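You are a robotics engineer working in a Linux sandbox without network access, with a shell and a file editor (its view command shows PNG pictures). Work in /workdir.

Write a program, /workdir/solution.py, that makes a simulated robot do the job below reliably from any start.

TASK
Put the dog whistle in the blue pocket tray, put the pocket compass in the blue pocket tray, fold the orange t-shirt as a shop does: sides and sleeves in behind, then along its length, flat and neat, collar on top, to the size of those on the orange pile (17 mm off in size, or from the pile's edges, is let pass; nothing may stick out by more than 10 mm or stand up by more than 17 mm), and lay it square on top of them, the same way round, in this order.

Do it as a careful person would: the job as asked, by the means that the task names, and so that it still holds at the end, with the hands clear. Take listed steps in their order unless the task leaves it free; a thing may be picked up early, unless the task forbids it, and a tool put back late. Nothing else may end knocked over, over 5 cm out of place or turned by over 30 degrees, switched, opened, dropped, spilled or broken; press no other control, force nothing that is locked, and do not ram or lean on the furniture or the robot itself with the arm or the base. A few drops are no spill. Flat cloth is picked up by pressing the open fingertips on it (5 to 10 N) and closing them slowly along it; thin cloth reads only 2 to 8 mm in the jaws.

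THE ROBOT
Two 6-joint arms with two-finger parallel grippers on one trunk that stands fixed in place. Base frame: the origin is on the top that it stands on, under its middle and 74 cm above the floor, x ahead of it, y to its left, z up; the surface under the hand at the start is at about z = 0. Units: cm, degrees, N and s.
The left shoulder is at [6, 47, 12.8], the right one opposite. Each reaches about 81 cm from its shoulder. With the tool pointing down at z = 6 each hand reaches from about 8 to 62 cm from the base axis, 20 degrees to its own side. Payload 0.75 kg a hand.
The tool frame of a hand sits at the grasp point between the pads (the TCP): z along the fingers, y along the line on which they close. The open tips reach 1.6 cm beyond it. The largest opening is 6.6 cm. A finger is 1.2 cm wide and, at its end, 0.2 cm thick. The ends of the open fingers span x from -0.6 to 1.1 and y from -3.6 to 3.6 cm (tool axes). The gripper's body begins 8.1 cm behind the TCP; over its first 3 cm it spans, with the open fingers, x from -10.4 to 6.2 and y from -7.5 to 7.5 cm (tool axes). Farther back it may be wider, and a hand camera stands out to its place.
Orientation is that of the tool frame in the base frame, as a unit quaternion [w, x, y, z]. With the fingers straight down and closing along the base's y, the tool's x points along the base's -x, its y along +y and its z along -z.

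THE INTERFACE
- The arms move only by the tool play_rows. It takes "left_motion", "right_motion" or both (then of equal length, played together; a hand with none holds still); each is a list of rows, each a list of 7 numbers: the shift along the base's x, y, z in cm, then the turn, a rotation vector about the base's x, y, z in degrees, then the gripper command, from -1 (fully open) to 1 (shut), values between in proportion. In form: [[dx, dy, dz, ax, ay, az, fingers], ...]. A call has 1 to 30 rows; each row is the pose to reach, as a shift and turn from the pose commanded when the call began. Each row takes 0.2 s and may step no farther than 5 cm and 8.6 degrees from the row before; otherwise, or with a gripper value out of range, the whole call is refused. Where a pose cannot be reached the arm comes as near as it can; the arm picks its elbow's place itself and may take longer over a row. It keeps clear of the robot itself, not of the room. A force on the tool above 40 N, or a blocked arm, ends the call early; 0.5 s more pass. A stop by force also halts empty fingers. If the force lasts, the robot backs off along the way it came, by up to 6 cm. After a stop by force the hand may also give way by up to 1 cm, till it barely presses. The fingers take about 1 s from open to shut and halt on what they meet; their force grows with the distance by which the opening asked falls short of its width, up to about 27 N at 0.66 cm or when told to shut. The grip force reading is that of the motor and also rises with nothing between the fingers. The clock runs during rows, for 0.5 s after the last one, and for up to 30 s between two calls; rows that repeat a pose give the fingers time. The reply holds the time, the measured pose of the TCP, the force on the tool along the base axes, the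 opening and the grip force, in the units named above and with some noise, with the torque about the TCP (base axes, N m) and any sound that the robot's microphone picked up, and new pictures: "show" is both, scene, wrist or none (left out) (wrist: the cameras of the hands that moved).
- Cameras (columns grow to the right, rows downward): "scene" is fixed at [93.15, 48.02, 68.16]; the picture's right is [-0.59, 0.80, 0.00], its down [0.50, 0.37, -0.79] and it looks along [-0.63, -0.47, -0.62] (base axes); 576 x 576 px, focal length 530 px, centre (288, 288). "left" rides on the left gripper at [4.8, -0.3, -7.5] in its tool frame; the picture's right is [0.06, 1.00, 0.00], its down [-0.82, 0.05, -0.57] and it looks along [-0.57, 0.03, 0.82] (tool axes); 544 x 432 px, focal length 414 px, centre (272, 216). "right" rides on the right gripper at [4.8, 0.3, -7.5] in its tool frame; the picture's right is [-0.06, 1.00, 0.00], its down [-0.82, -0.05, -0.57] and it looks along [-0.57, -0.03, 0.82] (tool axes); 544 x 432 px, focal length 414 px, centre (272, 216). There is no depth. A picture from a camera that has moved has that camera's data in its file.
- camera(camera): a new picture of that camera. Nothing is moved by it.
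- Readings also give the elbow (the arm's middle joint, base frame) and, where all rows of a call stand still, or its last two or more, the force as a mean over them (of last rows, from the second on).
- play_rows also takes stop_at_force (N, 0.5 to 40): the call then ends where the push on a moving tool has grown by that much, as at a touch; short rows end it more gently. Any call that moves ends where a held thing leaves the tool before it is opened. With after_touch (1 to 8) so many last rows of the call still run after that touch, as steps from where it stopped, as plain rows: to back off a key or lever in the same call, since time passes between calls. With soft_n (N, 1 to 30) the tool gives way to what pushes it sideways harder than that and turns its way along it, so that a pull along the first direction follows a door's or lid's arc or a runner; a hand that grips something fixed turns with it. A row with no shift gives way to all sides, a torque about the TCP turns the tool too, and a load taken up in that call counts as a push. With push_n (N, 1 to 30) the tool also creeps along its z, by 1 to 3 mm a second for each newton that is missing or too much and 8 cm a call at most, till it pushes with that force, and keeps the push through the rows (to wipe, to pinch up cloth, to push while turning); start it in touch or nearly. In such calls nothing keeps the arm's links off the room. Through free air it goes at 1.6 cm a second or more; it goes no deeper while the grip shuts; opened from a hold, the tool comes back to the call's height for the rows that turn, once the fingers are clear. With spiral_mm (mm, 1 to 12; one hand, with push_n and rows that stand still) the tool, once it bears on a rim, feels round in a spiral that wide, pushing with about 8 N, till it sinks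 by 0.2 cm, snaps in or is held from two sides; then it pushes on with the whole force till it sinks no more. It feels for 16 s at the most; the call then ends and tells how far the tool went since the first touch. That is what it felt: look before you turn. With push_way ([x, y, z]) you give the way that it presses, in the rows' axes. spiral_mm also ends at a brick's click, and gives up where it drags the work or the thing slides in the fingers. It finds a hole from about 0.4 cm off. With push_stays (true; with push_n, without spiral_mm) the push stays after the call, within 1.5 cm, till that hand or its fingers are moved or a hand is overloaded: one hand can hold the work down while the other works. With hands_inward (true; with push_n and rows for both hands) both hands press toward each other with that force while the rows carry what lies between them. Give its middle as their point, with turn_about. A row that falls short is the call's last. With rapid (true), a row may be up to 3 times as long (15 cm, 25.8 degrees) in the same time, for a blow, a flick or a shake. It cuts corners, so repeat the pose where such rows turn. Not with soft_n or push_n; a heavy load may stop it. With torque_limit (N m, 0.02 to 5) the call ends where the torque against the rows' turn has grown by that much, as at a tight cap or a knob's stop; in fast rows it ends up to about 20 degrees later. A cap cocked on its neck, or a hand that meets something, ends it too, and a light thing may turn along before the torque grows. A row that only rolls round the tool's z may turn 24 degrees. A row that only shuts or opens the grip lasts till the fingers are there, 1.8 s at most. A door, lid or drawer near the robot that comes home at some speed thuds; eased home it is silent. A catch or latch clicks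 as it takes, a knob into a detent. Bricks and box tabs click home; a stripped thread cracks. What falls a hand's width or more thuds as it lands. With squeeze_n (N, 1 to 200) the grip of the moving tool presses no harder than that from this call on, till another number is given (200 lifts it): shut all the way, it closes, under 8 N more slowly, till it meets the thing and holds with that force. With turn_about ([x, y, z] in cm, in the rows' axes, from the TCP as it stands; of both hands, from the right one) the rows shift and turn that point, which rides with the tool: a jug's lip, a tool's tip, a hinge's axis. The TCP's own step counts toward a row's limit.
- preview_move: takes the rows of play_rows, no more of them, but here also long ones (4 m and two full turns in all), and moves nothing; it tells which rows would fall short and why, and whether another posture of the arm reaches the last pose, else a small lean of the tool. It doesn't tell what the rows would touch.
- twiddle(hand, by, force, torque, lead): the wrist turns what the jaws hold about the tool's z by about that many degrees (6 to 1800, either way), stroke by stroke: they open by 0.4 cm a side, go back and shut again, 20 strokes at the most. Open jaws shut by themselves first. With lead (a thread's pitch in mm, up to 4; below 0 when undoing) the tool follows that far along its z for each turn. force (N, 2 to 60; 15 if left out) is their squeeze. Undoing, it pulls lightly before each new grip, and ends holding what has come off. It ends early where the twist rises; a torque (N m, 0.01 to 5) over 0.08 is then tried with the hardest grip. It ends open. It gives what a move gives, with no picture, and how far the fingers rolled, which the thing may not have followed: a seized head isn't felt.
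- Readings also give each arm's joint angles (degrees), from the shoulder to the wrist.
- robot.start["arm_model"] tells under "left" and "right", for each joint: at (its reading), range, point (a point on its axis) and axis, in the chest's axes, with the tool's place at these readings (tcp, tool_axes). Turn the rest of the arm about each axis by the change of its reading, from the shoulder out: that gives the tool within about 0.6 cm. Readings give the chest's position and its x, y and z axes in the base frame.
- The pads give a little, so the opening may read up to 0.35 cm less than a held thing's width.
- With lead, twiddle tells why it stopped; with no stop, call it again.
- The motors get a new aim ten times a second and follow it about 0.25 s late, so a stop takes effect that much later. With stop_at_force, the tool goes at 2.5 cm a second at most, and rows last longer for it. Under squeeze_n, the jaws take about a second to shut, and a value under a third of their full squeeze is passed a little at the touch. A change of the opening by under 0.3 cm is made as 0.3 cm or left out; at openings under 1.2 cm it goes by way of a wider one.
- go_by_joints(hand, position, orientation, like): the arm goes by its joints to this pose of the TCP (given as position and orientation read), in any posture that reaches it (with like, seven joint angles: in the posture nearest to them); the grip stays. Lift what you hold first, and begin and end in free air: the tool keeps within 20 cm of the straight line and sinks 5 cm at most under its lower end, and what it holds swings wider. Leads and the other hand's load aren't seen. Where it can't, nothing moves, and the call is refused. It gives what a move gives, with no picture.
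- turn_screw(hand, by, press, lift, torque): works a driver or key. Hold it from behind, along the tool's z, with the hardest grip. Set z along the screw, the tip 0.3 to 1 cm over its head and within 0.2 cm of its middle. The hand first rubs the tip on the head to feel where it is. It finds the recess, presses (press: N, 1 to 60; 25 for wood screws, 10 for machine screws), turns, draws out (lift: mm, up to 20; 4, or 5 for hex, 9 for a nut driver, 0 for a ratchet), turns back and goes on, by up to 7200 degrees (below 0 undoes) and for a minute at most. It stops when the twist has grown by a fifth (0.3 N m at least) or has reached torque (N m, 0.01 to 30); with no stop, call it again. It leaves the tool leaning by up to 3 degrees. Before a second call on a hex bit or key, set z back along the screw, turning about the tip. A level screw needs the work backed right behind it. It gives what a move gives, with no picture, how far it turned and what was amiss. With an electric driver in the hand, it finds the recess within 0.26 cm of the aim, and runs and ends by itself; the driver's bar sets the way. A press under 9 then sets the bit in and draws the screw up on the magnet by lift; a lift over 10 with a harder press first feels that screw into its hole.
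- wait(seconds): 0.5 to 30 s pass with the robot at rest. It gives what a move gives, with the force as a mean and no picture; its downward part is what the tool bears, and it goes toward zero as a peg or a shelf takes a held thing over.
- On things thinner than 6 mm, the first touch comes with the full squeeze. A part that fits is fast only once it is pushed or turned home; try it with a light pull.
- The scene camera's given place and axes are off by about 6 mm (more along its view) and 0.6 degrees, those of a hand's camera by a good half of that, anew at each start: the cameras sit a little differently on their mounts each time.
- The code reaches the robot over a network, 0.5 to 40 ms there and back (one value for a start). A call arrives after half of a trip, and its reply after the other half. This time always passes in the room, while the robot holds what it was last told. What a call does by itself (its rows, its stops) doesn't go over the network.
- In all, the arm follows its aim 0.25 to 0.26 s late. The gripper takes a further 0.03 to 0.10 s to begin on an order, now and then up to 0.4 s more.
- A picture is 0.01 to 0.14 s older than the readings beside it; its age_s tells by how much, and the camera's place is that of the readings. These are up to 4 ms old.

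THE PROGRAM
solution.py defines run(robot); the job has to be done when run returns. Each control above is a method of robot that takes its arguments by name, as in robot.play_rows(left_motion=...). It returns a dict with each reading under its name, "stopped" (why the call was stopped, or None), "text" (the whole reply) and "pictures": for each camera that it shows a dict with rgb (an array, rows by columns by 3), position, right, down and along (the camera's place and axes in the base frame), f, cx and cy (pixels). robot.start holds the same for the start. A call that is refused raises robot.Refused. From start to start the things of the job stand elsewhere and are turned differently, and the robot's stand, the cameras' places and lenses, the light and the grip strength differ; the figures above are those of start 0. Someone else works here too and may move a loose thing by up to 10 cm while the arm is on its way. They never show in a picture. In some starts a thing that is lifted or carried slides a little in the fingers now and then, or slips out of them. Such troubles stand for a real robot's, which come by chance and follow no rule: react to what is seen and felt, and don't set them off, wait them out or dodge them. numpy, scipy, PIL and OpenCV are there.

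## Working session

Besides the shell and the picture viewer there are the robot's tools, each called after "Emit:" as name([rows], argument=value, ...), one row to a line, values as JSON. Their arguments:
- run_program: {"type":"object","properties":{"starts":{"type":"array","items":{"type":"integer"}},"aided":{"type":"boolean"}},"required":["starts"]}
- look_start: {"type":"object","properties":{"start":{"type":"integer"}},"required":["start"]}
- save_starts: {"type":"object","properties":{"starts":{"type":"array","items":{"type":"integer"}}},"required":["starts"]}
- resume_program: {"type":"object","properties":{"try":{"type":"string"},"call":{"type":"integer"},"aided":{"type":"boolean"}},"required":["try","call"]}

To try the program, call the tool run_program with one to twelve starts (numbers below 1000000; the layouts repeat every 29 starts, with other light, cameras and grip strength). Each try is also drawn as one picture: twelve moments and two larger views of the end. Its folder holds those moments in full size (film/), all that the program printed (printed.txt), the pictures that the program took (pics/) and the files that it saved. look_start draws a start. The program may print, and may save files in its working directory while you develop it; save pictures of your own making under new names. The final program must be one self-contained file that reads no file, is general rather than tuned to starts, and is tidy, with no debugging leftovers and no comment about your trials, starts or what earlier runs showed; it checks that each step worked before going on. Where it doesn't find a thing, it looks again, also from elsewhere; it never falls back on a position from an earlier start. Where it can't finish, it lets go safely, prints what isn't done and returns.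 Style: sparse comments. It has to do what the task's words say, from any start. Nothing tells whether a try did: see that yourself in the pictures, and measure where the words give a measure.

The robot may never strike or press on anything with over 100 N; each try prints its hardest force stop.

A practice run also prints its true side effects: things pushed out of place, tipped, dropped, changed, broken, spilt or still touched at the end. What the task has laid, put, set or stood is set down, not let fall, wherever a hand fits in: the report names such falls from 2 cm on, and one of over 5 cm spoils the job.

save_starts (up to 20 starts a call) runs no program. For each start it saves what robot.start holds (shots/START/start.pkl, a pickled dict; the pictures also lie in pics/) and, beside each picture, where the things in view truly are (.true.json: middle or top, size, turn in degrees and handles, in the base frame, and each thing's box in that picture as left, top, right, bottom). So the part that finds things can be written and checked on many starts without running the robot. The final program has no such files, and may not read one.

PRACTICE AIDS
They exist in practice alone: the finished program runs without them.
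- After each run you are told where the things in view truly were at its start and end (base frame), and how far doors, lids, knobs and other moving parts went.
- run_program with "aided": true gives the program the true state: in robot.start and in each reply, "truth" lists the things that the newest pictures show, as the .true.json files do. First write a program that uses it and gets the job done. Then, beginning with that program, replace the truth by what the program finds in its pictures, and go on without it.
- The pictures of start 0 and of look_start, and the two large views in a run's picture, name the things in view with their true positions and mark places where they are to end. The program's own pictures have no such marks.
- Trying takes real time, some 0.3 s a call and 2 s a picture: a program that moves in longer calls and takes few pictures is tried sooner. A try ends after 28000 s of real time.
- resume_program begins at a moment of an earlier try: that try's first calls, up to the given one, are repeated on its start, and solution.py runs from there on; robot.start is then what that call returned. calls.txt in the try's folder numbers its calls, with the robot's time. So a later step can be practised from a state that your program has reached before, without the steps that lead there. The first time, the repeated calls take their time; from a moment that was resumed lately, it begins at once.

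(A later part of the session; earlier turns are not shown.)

View /workdir/view/a.png

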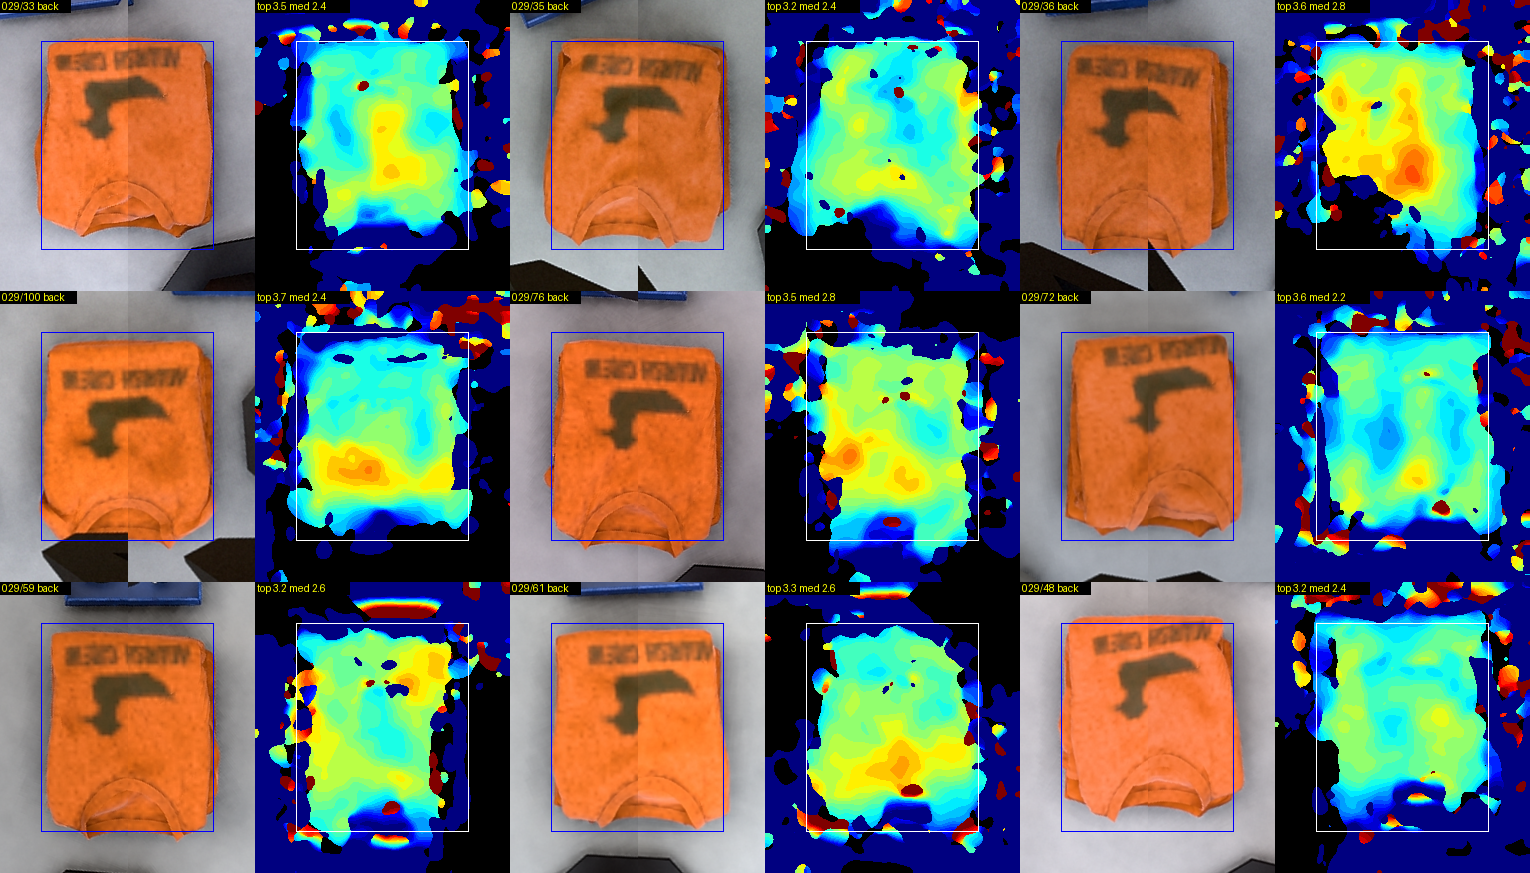

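```bash
cd /workdir/dev; wc -l *.py; cat core.py arms.py
```

```text
  135 arms.py
  163 cal.py
  197 cloth.py
  221 core.py
  139 dev.py
   28 e23.py
   17 e25.py
   14 e26.py
   25 exp.py
  229 flat.py
  210 fold.py
  102 job.py
  174 pile.py
   46 resume.py
   91 see.py
  143 shirt.py
  217 things.py
 2151 total
from dataclasses import dataclass, replace
from itertools import permutations, product

import cv2
import numpy as np
from scipy import ndimage, optimize
from scipy.spatial import cKDTree
from scipy.spatial.transform import Rotation as Rot

HANDS = ("left", "right")
SHOULDER = {"left": np.array([6.0, 47.0, 12.8]), "right": np.array([6.0, -47.0, 12.8])}
UP = np.array([0.0, 0.0, 1.0])
OPEN = 6.6


def vec(*v):
    return np.array(v, float)


def norm(v):
    return float(np.linalg.norm(v))


def unit(v):
    return np.asarray(v, float) / (norm(v) + 1e-12)


def cross(a, b):
    return vec(a[1] * b[2] - a[2] * b[1], a[2] * b[0] - a[0] * b[2], a[0] * b[1] - a[1] * b[0])


def angle(y, x):
    return float(np.degrees(np.arctan2(y, x)))


def heading(v):
    return angle(v[1], v[0])


def turned(rotvec):
    return cv2.Rodrigues(np.radians(np.asarray(rotvec, float)))[0]


def turn_of(matrix):
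    return np.degrees(cv2.Rodrigues(matrix)[0].ravel())


def along(deg):
    return vec(np.cos(np.radians(deg)), np.sin(np.radians(deg)))


def left_of(v):
    return vec(-v[1], v[0])


def wrap(a, period=360.0):
    return (a + period / 2) % period - period / 2


def at(p, z):
    return vec(p[0], p[1], z)


def bearing(hand, p):
    return heading(np.asarray(p)[:2] - SHOULDER[hand][:2])


@dataclass(frozen=True)
class Pose:
    """Fingers down with the camera facing `yaw`, then the tips leant by the vector `lean` (degrees)."""
    p: np.ndarray
    yaw: float
    lean: np.ndarray
    gap: float

    def axes(self):
        return turned((self.lean[1], -self.lean[0], 0)) @ turned((0, 0, self.yaw)) * (-1, 1, -1)

    def but(self, **changes):
        return replace(self, **changes)

    def to(self, p, z=None):
        return replace(self, p=np.asarray(p, float) if z is None else at(p, z))

    def up(self, dz):
        return self.to(self.p + dz * UP)

    def blend(self, other, t):
        return Pose(*(a + (b - a) * t for a, b in zip((self.p, self.yaw, self.lean, self.gap),
                                                      (other.p, other.yaw, other.lean, other.gap))))


def apart(a, b):
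    return max(norm(b.p - a.p), 0.55 * np.hypot(b.yaw - a.yaw, norm(b.lean - a.lean)))


def pose_from(hand, p, axes, gap):
    z = axes[:, 2]
    lean = unit(z[:2]) * angle(norm(z[:2]), -z[2])
    yaw = heading(turned((-lean[1], lean[0], 0)) @ -axes[:, 0])
    pose = Pose(np.asarray(p, float), yaw, lean, gap)
    return pose.but(yaw=yaw + 360 * round(joints(hand, pose)[5] / 360))


def skeleton(hand, p, z):
    """Elbow, wrist, the shoulder's and elbow's axis, the forearm's direction and the wrist's hinge."""
    w = p - 20.0 * z - SHOULDER[hand]
    d, out = norm(w), unit(at(w, 0))
    upper = np.arctan2(w @ out, w[2]) - np.arccos(np.clip((d * d + 36.4) / (61.2 * d), -1, 1))
    elbow = 30.6 * (np.sin(upper) * out + np.cos(upper) * UP)
    fore = unit(w - elbow)
    return elbow, w, vec(-out[1], out[0], 0), fore, unit(cross(fore, z))


def joints(hand, pose):
    """Shoulder-to-wrist distance and the five joint angles after the waist."""
    _, y, z = pose.axes().T
    elbow, w, side, fore, hinge = skeleton(hand, pose.p, z)
    out = cross(side, UP)
    shoulder, wound = angle(elbow @ out, elbow[2]) - 11.2, heading(w) - pose.yaw
    return (norm(w), shoulder, angle(fore @ out, fore[2]) - shoulder, angle(cross(side, hinge) @ fore, side @ hinge),
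            angle(norm(cross(fore, z)), fore @ z), wound + wrap(angle(cross(hinge, y) @ z, hinge @ y) - wound))


def posture(hand, pose):
    return vec(bearing(hand, pose.p - 20 * pose.axes()[:, 2]), *joints(hand, pose)[1:])


def bent(hand, p, axes, offsets):
    """Turn the six joints on by `offsets` from the posture that has the tool at p; gives the turn and the new p."""
    elbow, wrist, side, fore, hinge = skeleton(hand, p, axes[:, 2])
    total, p = np.eye(3), p - SHOULDER[hand]
    for axis, pivot, by in zip((axes[:, 2], hinge, fore, side, side, UP), (wrist, wrist, wrist, elbow, 0, 0), offsets[::-1]):
        step = turned(axis * by)
        total, p = step @ total, pivot + step @ (p - pivot)
    return total, p + SHOULDER[hand]


BALLS = np.array([(0, 0, -3), (-7, 0, -12), (0, -4, -11), (0, 4, -11), (4, 0, -9), (-2, 0, -16)])
RADII = np.r_[4, 4.5, 4.5, 4.5, 3.5, 5, [4] * 10]
BODY = np.array([(-10.4, 0, -8.1), (6.2, 0, -8.1), *product((-2, 2), (-7.5, 7.5), [-8.1])])


def bulk(hand, pose):
    """The centres of balls that cover the hand and the arm."""
    axes = pose.axes()
    elbow, wrist = skeleton(hand, pose.p, axes[:, 2])[:2]
    arm = np.vstack([wrist + np.outer(np.arange(6) / 5, elbow - wrist), np.outer(np.arange(4) / 3, elbow)])
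    return np.vstack([pose.p + BALLS @ axes.T, SHOULDER[hand] + arm])


def cramp(hand, pose):
    """How much nearer than it should the hand comes to the trunk, and to its own arm's base."""
    palm = pose.p - 8 * pose.axes()[:, 2]
    return (RADII + 3.5 - np.hypot(*bulk(hand, pose).T[:2])).max(), min(19.8 - norm((palm - SHOULDER[hand])[:2]), 27 - palm[2])


def strain(hand, pose):
    """Zero or less where the arm takes the pose with some room to spare."""
    d, shoulder, elbow, twist, bend, roll = joints(hand, pose)
    axes = pose.axes()
    overhang = norm((pose.p - 20 * axes[:, 2] - SHOULDER[hand])[:2])
    lowest = pose.p[2] + (BODY @ axes[2]).min()
    return max(4 * max(cramp(hand, pose)), 4 * (d - 58.5), shoulder - 64, -95 - shoulder, elbow - 160, abs(twist) - 85,
               bend - 116, 12 - bend, abs(roll) - 164, 4 * (9 - overhang), 4 * (1.2 - lowest))


def room(poses):
    """The clearance between the two arms."""
    a, b = (bulk(h, poses[h]) for h in HANDS)
    return (np.linalg.norm(a[:, None] - b, axis=-1) - RADII[:, None] - RADII).min()


def eased(hand, pose, most=80.0):
    """The pose with the least further lean, outward or inward, that the arm can take."""
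    if strain(hand, pose) <= 0:
        return pose
    out = along(bearing(hand, pose.p))
    best = (np.inf, pose)
    for extra in sorted(np.arange(-40, most, 2.0), key=abs):
        tried = pose.but(lean=pose.lean + extra * out)
        s = strain(hand, tried)
        if s <= 0:
            return tried
        best = min(best, (s, tried), key=lambda b: b[0])
    return best[1]


def unwound(hand, pose):
    roll = joints(hand, pose)[5]
    return pose.but(yaw=pose.yaw + roll - np.clip(roll, -165, 165))


def facing(hand, p, yaw=None, gap=OPEN, lean=(0.0, 0.0), period=360.0):
    b = bearing(hand, p)
    return eased(hand, Pose(np.asarray(p, float), b if yaw is None else b + wrap(yaw - b, period), vec(*lean), gap))


LENS = vec(4.8, 0, -7.5)
SIGHT = unit(vec(-0.53, 0, 0.85))


def view_pose(hand, target, distance, near, slants=(0, 10, 20, 30), sides=(-40, 0, 40)):
    """A pose from which the hand's camera looks at target, as steeply and as close to `near` as can be."""
    best = (np.inf, None)
    b = bearing(hand, target)
    for slant in slants:
        for side in (0,) if slant == 0 else sides:
            ray = at(np.sin(np.radians(slant)) * along(b + side), -np.cos(np.radians(slant)))
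            base = turned(unit(cross(SIGHT, ray)) * angle(norm(cross(SIGHT, ray)), SIGHT @ ray))
            for spin in range(0, 360, 15):
                axes = turned(spin * ray) @ base
                pose = pose_from(hand, at(target, 0) - distance * ray - axes @ LENS, axes, OPEN)
                cost = 20 * max(0, strain(hand, pose)) + slant + 0.05 * abs(pose.yaw - near.yaw) + 0.2 * abs(joints(hand, pose)[3])
                best = min(best, (cost, pose), key=lambda c: c[0])
    return best[1]


def tool_reading(reply, hand):
    w, x, y, z = reply[hand + "_orientation"]
    return vec(*reply[hand + "_position"]), Rot.from_quat([x, y, z, w]).as_matrix()

class Unfinished(Exception):
    """The job can't be carried on."""


class Mishap(Exception):
    """A step has gone wrong and can be tried again."""


class OutOfReach(Mishap):
    """A step was not begun, as the arms can't do it that way."""


class Arms:
    """Takes true poses and makes up for joint offsets, friction and sag."""
    FRICTION = vec(0.2, 0.8, 0.45, 0, 0, 0)
    SAG = vec(0, 1.5, 0, 0, 0, 0)

    def __init__(self, robot):
        self.robot, self.last, self.settled = robot, robot.start, True
        self.cal, self.obstacles = Calibration(), {}
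        self.way = {h: np.zeros(6) for h in HANDS}
        self.trim = {h: np.zeros(3) for h in HANDS}
        self.aim = {h: self.read(h, min(OPEN, self.gap(h))) for h in HANDS}
        self.sent = {h: self.order(h, self.aim[h]) for h in HANDS}

    def clock(self):
        return self.last["clock"]

    def gap(self, hand):
        return self.last[hand + "_grip_width"]

    def read(self, hand, gap=0.0):
        p, axes = tool_reading(self.last, hand)
        turn, p = bent(hand, p, axes, self.cal.offsets(hand))
        return pose_from(hand, p, turn @ axes, gap)

    def order(self, hand, pose):
        axes = pose.axes()
        turn, p = bent(hand, pose.p, axes, self.FRICTION * self.way[hand] - self.SAG - self.cal.offsets(hand))
        return p + self.trim[hand], turn @ axes

    def calibrate(self, shots):
        before = {h: self.read(h) for h in HANDS}
        self.cal.fit(shots)
        for h, old in before.items():
            new = self.read(h, self.aim[h].gap)
            self.aim[h] = new.to(new.p + self.aim[h].p - old.p)
        for shot in shots:
            shot.cam = self.cal.camera(shot)

    def path(self, legs, pace):
        hands = [h for h in HANDS if any(h in leg for leg in legs)]
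        now, rows = {h: self.aim[h] for h in hands}, []
        for leg in legs:
            goal = {h: leg.get(h, now[h]) for h in hands}
            n = max(leg.get("rows", 1), *(int(np.ceil(apart(now[h], goal[h]) / leg.get("pace", pace))) for h in hands))
            between = [{h: now[h].blend(goal[h], i / n) for h in hands} for i in range(1, n)]
            rows += [{h: unwound(h, eased(h, unwound(h, q))) if strain(h, q) > 2 else q for h, q in row.items()} for row in between] + [goal]
            now = goal
        return rows

    def orders(self, poses, most):
        """Commands for the poses, with more put in wherever a step would be too long."""
        was, sent, rows = dict(self.aim), dict(self.sent), []
        for row in poses:
            for h, q in row.items():
                self.way[h] = np.clip(self.way[h] + posture(h, q) - posture(h, was[h]), -1, 1)
            new = {h: self.order(h, q) for h, q in row.items()}
            steps = {h: (new[h][0] - sent[h][0], turn_of(new[h][1] @ sent[h][1].T)) for h in row}
            n = 1 + int(max(max(norm(shift) / 4.95, norm(turn) / 8.5) for shift, turn in steps.values()) / most)
            rows += [{h: (sent[h][0] + shift * i / n, turned(turn * i / n) @ sent[h][1], row[h].gap)
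                      for h, (shift, turn) in steps.items()} for i in range(1, n + 1)]
            was, sent = row, new
        return rows

    def play(self, rows, options, may_trail=0.0):
        """Plays one call; false if it was stopped, or fell short and ended farther off than `may_trail`."""
        motions = {h + "_motion": [[*map(float, p - self.sent[h][0]), *map(float, turn_of(axes @ self.sent[h][1].T)),
                                    float(np.clip(1 - 2 * gap / OPEN, -1, 1))] for p, axes, gap in (row[h] for row in rows)]
                   for h in rows[0]}
        try:
            self.last, self.settled = self.robot.play_rows(**motions, **options), False
        except self.robot.Refused as refusal:
            self.aim = {h: self.read(h, self.aim[h].gap) for h in HANDS}
            raise Mishap(f"a move was refused ({refusal})")
        self.sent.update({h: order[:2] for h, order in rows[-1].items()})
        behind = max(norm(tool_reading(self.last, h)[0] - self.sent[h][0]) for h in rows[-1])
        return not (self.last["stopped"] or "out of reach" in self.last["text"] and behind > may_trail)

    def move(self, *legs, pace=4.0, strict=True, **options):
        """Each leg maps hands to poses and may set its own "pace" (cm a row) or least number of "rows"."""
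        poses = self.path(legs, pace)
        if min(room({**self.aim, **row}) for row in poses) < min(0.5, room(self.aim) - 0.5):
            raise Mishap("the arms would meet")
        rapid = max(leg.get("pace", pace) for leg in legs) > 5
        rows = self.orders(poses, 3 if rapid else 1)
        if rapid:
            options["rapid"] = True
        done = all(self.play(rows[i:i + 30], options, 4.0 * (i + 30 < len(rows))) for i in range(0, len(rows), 30))
        for h, pose in poses[-1].items():
            now = self.read(h, pose.gap)
            self.aim[h] = pose if done else now
            if self.last["stopped"]:
                self.sent[h], self.trim[h] = tool_reading(self.last, h), np.zeros(3)
            elif "push_n" in options:
                self.aim[h] = self.aim[h].to(now.p)
                p, axes = self.order(h, self.aim[h])
                self.sent[h] = p + 0.6 * axes[:, 2], axes
            elif not done:
                self.sent[h] = self.order(h, now)
            elif pose.p[2] > 4.5:
                self.trim[h] += np.clip(0.4 * (pose.p - now.p), -0.5, 0.5)
        if strict and not done and max(apart(self.aim[h], q) for h, q in poses[-1].items()) > 2.5:
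            raise Mishap("an arm was stopped")

    def settle(self, hands, within=0.3, axes=(1, 1, 1)):
        for _ in range(3):
            off = {h: (self.aim[h].p - self.read(h).p) * axes for h in hands}
            if max(map(norm, off.values())) < within:
                return
            for h in hands:
                self.trim[h] += np.clip(off[h], -1.2, 1.2)
            self.play(self.orders([{h: self.aim[h] for h in hands}], 1), {})

    def go(self, *legs, strict=True):
        self.move(*legs, pace=9.0, strict=strict)

    def look(self, name):
        if not self.settled:
            self.last, self.settled = self.robot.wait(seconds=0.5), True
        shot = Shot(name, {**self.last, **self.robot.camera(camera=name)})
        shot.cam = self.cal.camera(shot)
        return shot
```

```bash
cd /workdir/dev; cat pile.py job.py exp.py
```

```text
FOLDED_HALF = np.array([(0, -10), (3, -10.3), (5.3, -11.3), (8.9, -9.2), (8.6, 9.3), (7.3, 10.6)])
FOLDED = resampled(np.vstack([FOLDED_HALF, FOLDED_HALF[:0:-1] * (-1, 1)]))[:2]
LET_PASS = 1.7
STICK_OUT = 1.0
NOWHERE = Box(vec(-99, 0), vec(1, 0), vec(0, 0))


def fitted_pile(shots, guess, z=3.4):
    sheet = Sheet(shots, NOWHERE, 99, z)
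    if not len(sheet.points):
        return None
    lie = max((Lie(guess.centre + shift, heading(guess.axis)).refined(sheet, FOLDED) for shift in product((-3, 0, 3), repeat=2)),
              key=lambda lie: matched(lie, sheet, FOLDED))
    return Box(lie.top, along(lie.turn), PILE) if matched(lie, sheet, FOLDED) > 0.6 else None


def pile_in(shots, near):
    """The pile nearest to a place, pointing from the collars past the print to the fold."""
    cells = min(pieces(orange_cells(shots, 3.4), 4000), key=lambda c: norm(middle(c) - near), default=None)
    if cells is None:
        return None
    box = box_round(GRID[cells])
    ink = (shots[-1].cam.plan(shots[-1].printed(), PILE_TOP) > 0.5) & (box.outside(GRID) < -3)
    if cells.sum() * CELL ** 2 < 0.8 * box.size.prod() or ink.sum() * CELL ** 2 < 6:
        return None
    return fitted_pile(shots, box.toward(middle(ink) - box.centre))


def find_pile(arms, shots):
    found = pieces(orange_cells([s for s in shots if s.cam.p[2] > 35], 3.4), 1500)
    found.sort(key=lambda cells: -cells.sum() / box_round(GRID[cells]).size.prod())
    for spot in (*map(middle, found[:2]), vec(28, -30), vec(28, -48), vec(12, -28), vec(44, -30)):
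        if pile := pile_in([survey(arms, "right", spot, 50)], spot):
            return pile
    raise Unfinished("the pile of folded shirts is not to be seen")


def see_pile(arms, guess):
    """The pile's place, from a look straight down on it."""
    shots = []
    for distance in (44, 54, 64):
        shots.append(survey(arms, "right", guess.centre, distance))
        if pile := fitted_pile(shots, guess) or pile_in(shots[-1:], guess.centre):
            return pile
    return find_pile(arms, shots)


def clearances(places, others):
    """The room between the pile and the robot's feet or the other things, for places given as rows of x, y and heading."""
    turn = np.radians(places[:, 2])
    axes = np.array([(np.cos(turn), np.sin(turn)), (-np.sin(turn), np.cos(turn))])
    posts = np.vstack([(0, 0, 5), (*SHOULDER["right"][:2], 10.5), *(np.c_[box.ring(), np.zeros(40)] for box in others)])
    beyond = np.abs(np.einsum("ijn,pnj->pni", axes, posts[:, None, :2] - places[:, :2])) - PILE / 2
    to_posts = np.linalg.norm(beyond.clip(0), axis=-1) + beyond.max(-1).clip(None, 0) - posts[:, 2:]
    corners = places[:, :2] + np.einsum("ci,ijn->cnj", PILE / 2 * list(product((1, -1), repeat=2)), axes)
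    return np.vstack([to_posts, *(box.outside(corners) for box in others)]).min(0)


def place_of(box):
    return vec(*box.centre, heading(box.axis))


def passed(stops):
    return np.vstack([np.linspace(a, b, 9)[1:] for a, b in zip(stops, stops[1:])])


def route(start, goal, others, turning):
    """Places for the pile to pass on its way, so that it keeps clear of the other things."""
    def stops(changes):
        return direct + np.vstack([np.zeros(3), changes.reshape(3, 3) * (1, 1, turning), np.zeros(3)])

    def cost(changes):
        bends = np.diff(changes.reshape(3, 3), axis=0, prepend=0, append=0)
        return 0.03 * (bends ** 2).sum() + (np.maximum(0, 2.2 - clearances(passed(stops(changes)), others)) ** 2).sum()

    way = place_of(goal) - place_of(start)
    direct = place_of(start) + np.outer(np.linspace(0, 1, 5), (*way[:2], wrap(way[2])))
    return stops(optimize.minimize(cost, np.zeros(9), method="BFGS", options={"eps": 0.05, "maxiter": 40}).x)


def slide_pile(arms, pile, goal, others, loaded=False):
    """Presses the open fingertips on the pile and steers it over the table; with a loose shirt on it, gently and without turning."""
    top, press, turning = (PILE_TOP + 1.4, 6, 0) if loaded else (PILE_TOP, 11, 3)
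    stops = route(pile, goal, others, turning)

    def poses_for(roll, lean):
        return [posed(vec(x, y, top), yaw + roll, lean * along(yaw + roll), OPEN) for x, y, yaw in stops]

    def cost(choice):
        return abs(choice[0]) / 30 + abs(choice[1]) + 5 * max(0, *(strain("right", q) for q in poses_for(*choice)))

    legs = [{"right": q} for q in poses_for(*min(product((0, 90, -90), range(-24, 49, 4)), key=cost))]
    come_down(arms, legs[0])
    arms.move({"right": legs[0]["right"].up(0.1)}, {**legs[0], "rows": 4}, *({**leg, "pace": 1.8} for leg in legs[1:]), legs[-1],
              push_n=press, push_way=[0, 0, -1])
    arms.go(raised(arms, ["right"], 18))


def bring_pile(arms, pile, goal, others):
    """Slides the pile till it stands at the goal; gives its place."""
    for _ in range(3):
        if norm(pile.centre - goal.centre) < 1.5 and abs(wrap(heading(pile.axis) - heading(goal.axis))) < 6:
            break
        slide_pile(arms, pile, goal, others)
        pile = see_pile(arms, goal)
    return pile


def lay_on_pile(arms, sheet, packet, pile, thickness):
    """Lifts the packet by its fold and draws it onto the pile with its other face up."""
    grips = end_grips(sheet, packet, 2.2, 3.6, press=8, thickness=thickness)
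    held = {h: packet.local(g.held()) for h, g in grips.items()}
    ahead, aside = np.mean(list(held.values()), 0)
    span, hang = abs(held["left"][1] - held["right"][1]) + 1.0, packet.size[0] / 2 + ahead + 0.5
    start = at(packet.point(ahead, aside), 0.3)
    rise = [start + at(-0.9 * (1 - np.cos(a)) * hang * packet.axis, np.sin(a) * hang) for a in np.radians((20, 45, 75))]
    lay = sweep(at(pile.point(8.3, 0), PILE_TOP + 1.6), pile.axis, hang + 1.5, hang + 2, TAUT)
    turn = wrap(heading(pile.axis) - heading(-packet.axis))
    middles = [*rise, at(0.5 * (rise[-1] + lay[0]), lay[0][2] + 1), *lay]
    acrosses = [rotated(left_of(-packet.axis), turn * min(1, i / 4)) for i in range(len(middles))]
    turn_over(arms, grips, -packet.axis, abreast(middles, acrosses, span), turn, 5, 45, 3.0, 2.5)


def top_view(arms, pile, aside=0.0):
    """The cloth on and round the pile, and whether the print shows on top."""
    arms.go(raised(arms, HANDS, 18), parked("left"), strict=False)
    shot = survey(arms, "right", pile.point(3, aside), 55)
    cells = [c for c in pieces(orange_cells([shot], PILE_TOP + 0.8), 200) if pile.outside(GRID[c]).min() < 8]
    ink = (shot.cam.plan(shot.printed(), PILE_TOP + 2) > 0.5) & (pile.outside(GRID) < -3)
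    return GRID[sum(cells, np.zeros(GRID.shape[:2], bool))], ink.sum() * CELL ** 2 > 6


def misfit(arms, pile):
    """By how much the shirt is too large, too far over the pile's edges or sticking out; each side is seen from above it."""
    halves = []
    for side in (1, -1):
        points, printed = top_view(arms, pile, 8 * side)
        if not printed or not len(points):
            return np.inf
        half = pile.local(points) * (1, side)
        halves.append(half[half[:, 1] > 0])
    cloth = np.vstack([halves[0], halves[1] * (1, -1), (0, 0)])
    edges = [[half[np.abs(half[:, 0] - ahead) < 0.5, 1].max(initial=0) for ahead in range(-8, 10)] for half in halves]
    sticking_out = max(max(edge) - np.median(edge) for edge in edges)
    return max(*(np.abs(cloth).max(0) - PILE / 2 - LET_PASS + 0.2), *(np.ptp(cloth, axis=0) - PILE - LET_PASS), sticking_out - STICK_OUT)


def pat_down(arms, pile):
    """Presses the open fingertips on the shirt along its sides and its fold."""
    legs, yaws = [], [arms.aim["right"].yaw + wrap(heading(pile.axis) + turn - arms.aim["right"].yaw, 180) for turn in (90, 0)]
    for spot in ((-2, 6.5), (5.5, 6.5), (1, 1.5), (5.5, -6.5), (-2, -6.5)):
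        poses = [posed(at(pile.point(*spot), PILE_TOP + 1), yaw, lean * along(yaw), OPEN) for yaw in yaws for lean in sorted(range(-30, 49, 6), key=abs)]
        if pose := next((q for q in poses if max(strain("right", q), strain("right", q.up(5))) <= 0), None):
            legs += [{"right": q, "rows": rows} for q, rows in ((pose.up(4.5), 2), (pose.up(4.5), 1), (pose, 2), (pose, 2), (pose.up(4.5), 1), (pose.up(4.5), 1))]
    if legs:
        arms.go(raised(arms, ["right"], 18), {"right": above("right", legs[0]["right"], 5)}, {"right": legs[0]["right"], "pace": 3})
        arms.settle(["right"], 0.4)
        arms.move(*legs[1:], strict=False)


def take_off(arms, site):
    """Moves the shirt from on or beside the pile to the left of the table."""
    for _ in range(3):
        sheet = Sheet([survey(arms, "left", site.pile.point(8, 6), 64)], site.pile, site.front)
        grips = loose_ends(arms, sheet) if sheet.area > 50 else []
        try:
            take(arms, {"left": (*grips, Grip(site.pile.point(9, 3), -site.pile.axis, 4.0, z=PILE_TOP))[0]})
            arms.move(raised(arms, ["left"], 48))
            check_hold(arms, ["left"])
            return give_up_hold(arms, (32, 36))
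        except Mishap:
            give_up_hold(arms, (32, 36))


# Sliding the pile home draws the shirt on it this far to the right.
DRIFT = 0.65


def loading_place(site, packet):
    """A place for the pile before the packet, turned toward that as little as the lay and the way back allow."""
    def box_for(turn):
        return Box(packet.point(packet.size[0] / 2 + 2.6 + PILE / 2 @ np.abs(along(askew - turn)), 0), rotated(site.pile.axis, turn), PILE)

    def cost(turn):
        back = route(box_for(turn), replace(box_for(turn), centre=site.pile.centre), [site.tray], 0)
        return abs(turn) / 12 + 3 * max(0, 1.0 - clearances(passed(back[:-1]), [site.tray]).min())

    askew = wrap(heading(-packet.axis) - heading(site.pile.axis))
    return box_for(min({np.clip(askew - np.clip(askew, -most, most), -19, 19) for most in (6, 0)}, key=cost))


def fit_on_pile(arms, site, sheet, packet):
    """Lays the packet on the pile that stands before it; gives the misfit."""
    target = replace(site.pile, centre=site.pile.point(0, DRIFT))
    for thickness in (0.42, 0.42, 0.05, 0.05):
        try:
            lay_on_pile(arms, sheet, packet, target, thickness)
            return misfit(arms, target)
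        except Mishap:
            give_up_hold(arms, (32, 30))
        sheet = look_over(arms, site, packet.centre, 46, 1.5)
        if not (packet := as_packet(sheet, site)):
            break
    return np.inf


def take_home(arms, site, pile):
    """Slides the pile back with the shirt on it."""
    for _ in range(3):
        shifts = np.array(list(product(np.linspace(-2, 2, 9), repeat=2)))
        room_left = clearances(np.c_[site.pile.centre + shifts, np.full(len(shifts), heading(pile.axis))], [site.tray])
        goal = replace(pile, centre=site.pile.centre + shifts[np.argmin(0.3 * np.linalg.norm(shifts, axis=1) + np.maximum(0, 1.2 - room_left))])
        slide_pile(arms, pile, replace(goal, centre=goal.centre + 0.5 * unit(goal.centre - pile.centre)), [site.tray], True)
        points = top_view(arms, goal)[0]
        pile = replace(goal, centre=points.mean(0)) if len(points) else see_pile(arms, goal)
        if norm(pile.centre - site.pile.centre) < 3.5:
            return pile
    raise Unfinished("the pile could not be put back in its place")


def stack_shirt(arms, site, sheet, packet):
    """Brings the pile up to the packet, lays that on top and slides the pile back. Gives the misfit, or None to begin anew."""
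    arms.go(parked("left"))
    pile = see_pile(arms, site.pile)
    if norm(pile.centre - site.pile.centre) > 3:
        site = replace(site, pile=pile)
    near = replace(site, pile=bring_pile(arms, pile, loading_place(site, packet), [site.tray, packet]))
    del arms.obstacles["pile"]
    allowed = -0.1 if arms.clock() < PATIENCE - 400 else 2.5
    if fit_on_pile(arms, near, sheet, packet) < allowed:
        pile = take_home(arms, site, near.pile)
        pat_down(arms, pile)
        if (off := misfit(arms, pile)) < allowed:
            return off
        slide_pile(arms, pile, near.pile, [site.tray], True)
    take_off(arms, near)
    bring_pile(arms, see_pile(arms, near.pile), site.pile, [site.tray])
    arms.obstacles["pile"] = site.pile, PILE_TOP
    return None


def do_job(arms, todo):
    shots = first_look(arms)
    table, pile = Table(shots), find_pile(arms, shots)
    guesses = {kind: agreed(shots, kind, table) for kind in ("tray", "whistle", "compass")}
    guesses = {kind: None if cells is None else middle(cells) for kind, cells in guesses.items()}
    tray = see_tray(arms, guesses["tray"], table)[1]
    for kind, end in (("whistle", -1), ("compass", 1)):
        tray = stow(arms, kind, end, guesses[kind], tray, table, pile)
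        todo.pop(0)
    site = Site(pile, tray, table.edge)
    arms.obstacles = {"pile": (pile, PILE_TOP), "tray": (tray, TRAY_TOP)}
    heap = Sheet([shot for shot in shots if shot.cam.p[2] > 35], pile, site.front)
    centre = middle(heap.cells) if heap.area > 50 else vec(32, 25)
    while (off := stack_shirt(arms, site, *fold_shirt(arms, site, look_over(arms, site, centre, 46)))) is None:
        centre = vec(32, 32)
    if off > 0:
        raise Unfinished(f"the t-shirt lies on the pile, but {10 * off:.1f} mm farther out than is let pass")
    todo.pop(0)


def run(robot):
    arms = Arms(robot)
    todo = ["putting the whistle in the tray", "putting the compass in the tray", "folding the t-shirt and laying it square on the pile"]
    try:
        do_job(arms, todo)
    except (Unfinished, Mishap) as trouble:
        print(f"Stopped: {trouble}.")
    try:
        give_up_hold(arms)
    except Mishap as trouble:
        print(f"The hands could not be parked: {trouble}.")
    if todo:
        print(f"Not done: {'; '.join(todo)}.")


PATIENCE = 1100
_misfit, _pat = misfit, pat_down
BACK, FORCED = [], []


def misfit(A, pile):
    name = 'back' if BACK else 'piled'
    BACK.clear()
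    tag(name)
    r = _misfit(A, pile)
    log('* stereo', name)
    true_shirt(A, None)
    tag('after')
    if START == 59 and name == 'back' and not FORCED and A.clock() < 500:
        FORCED.append(1)
        return 1.0
    return r


def pat_down(A, pile):
    true_shirt(A, None)
    _pat(A, pile)
    BACK.append(1)
```

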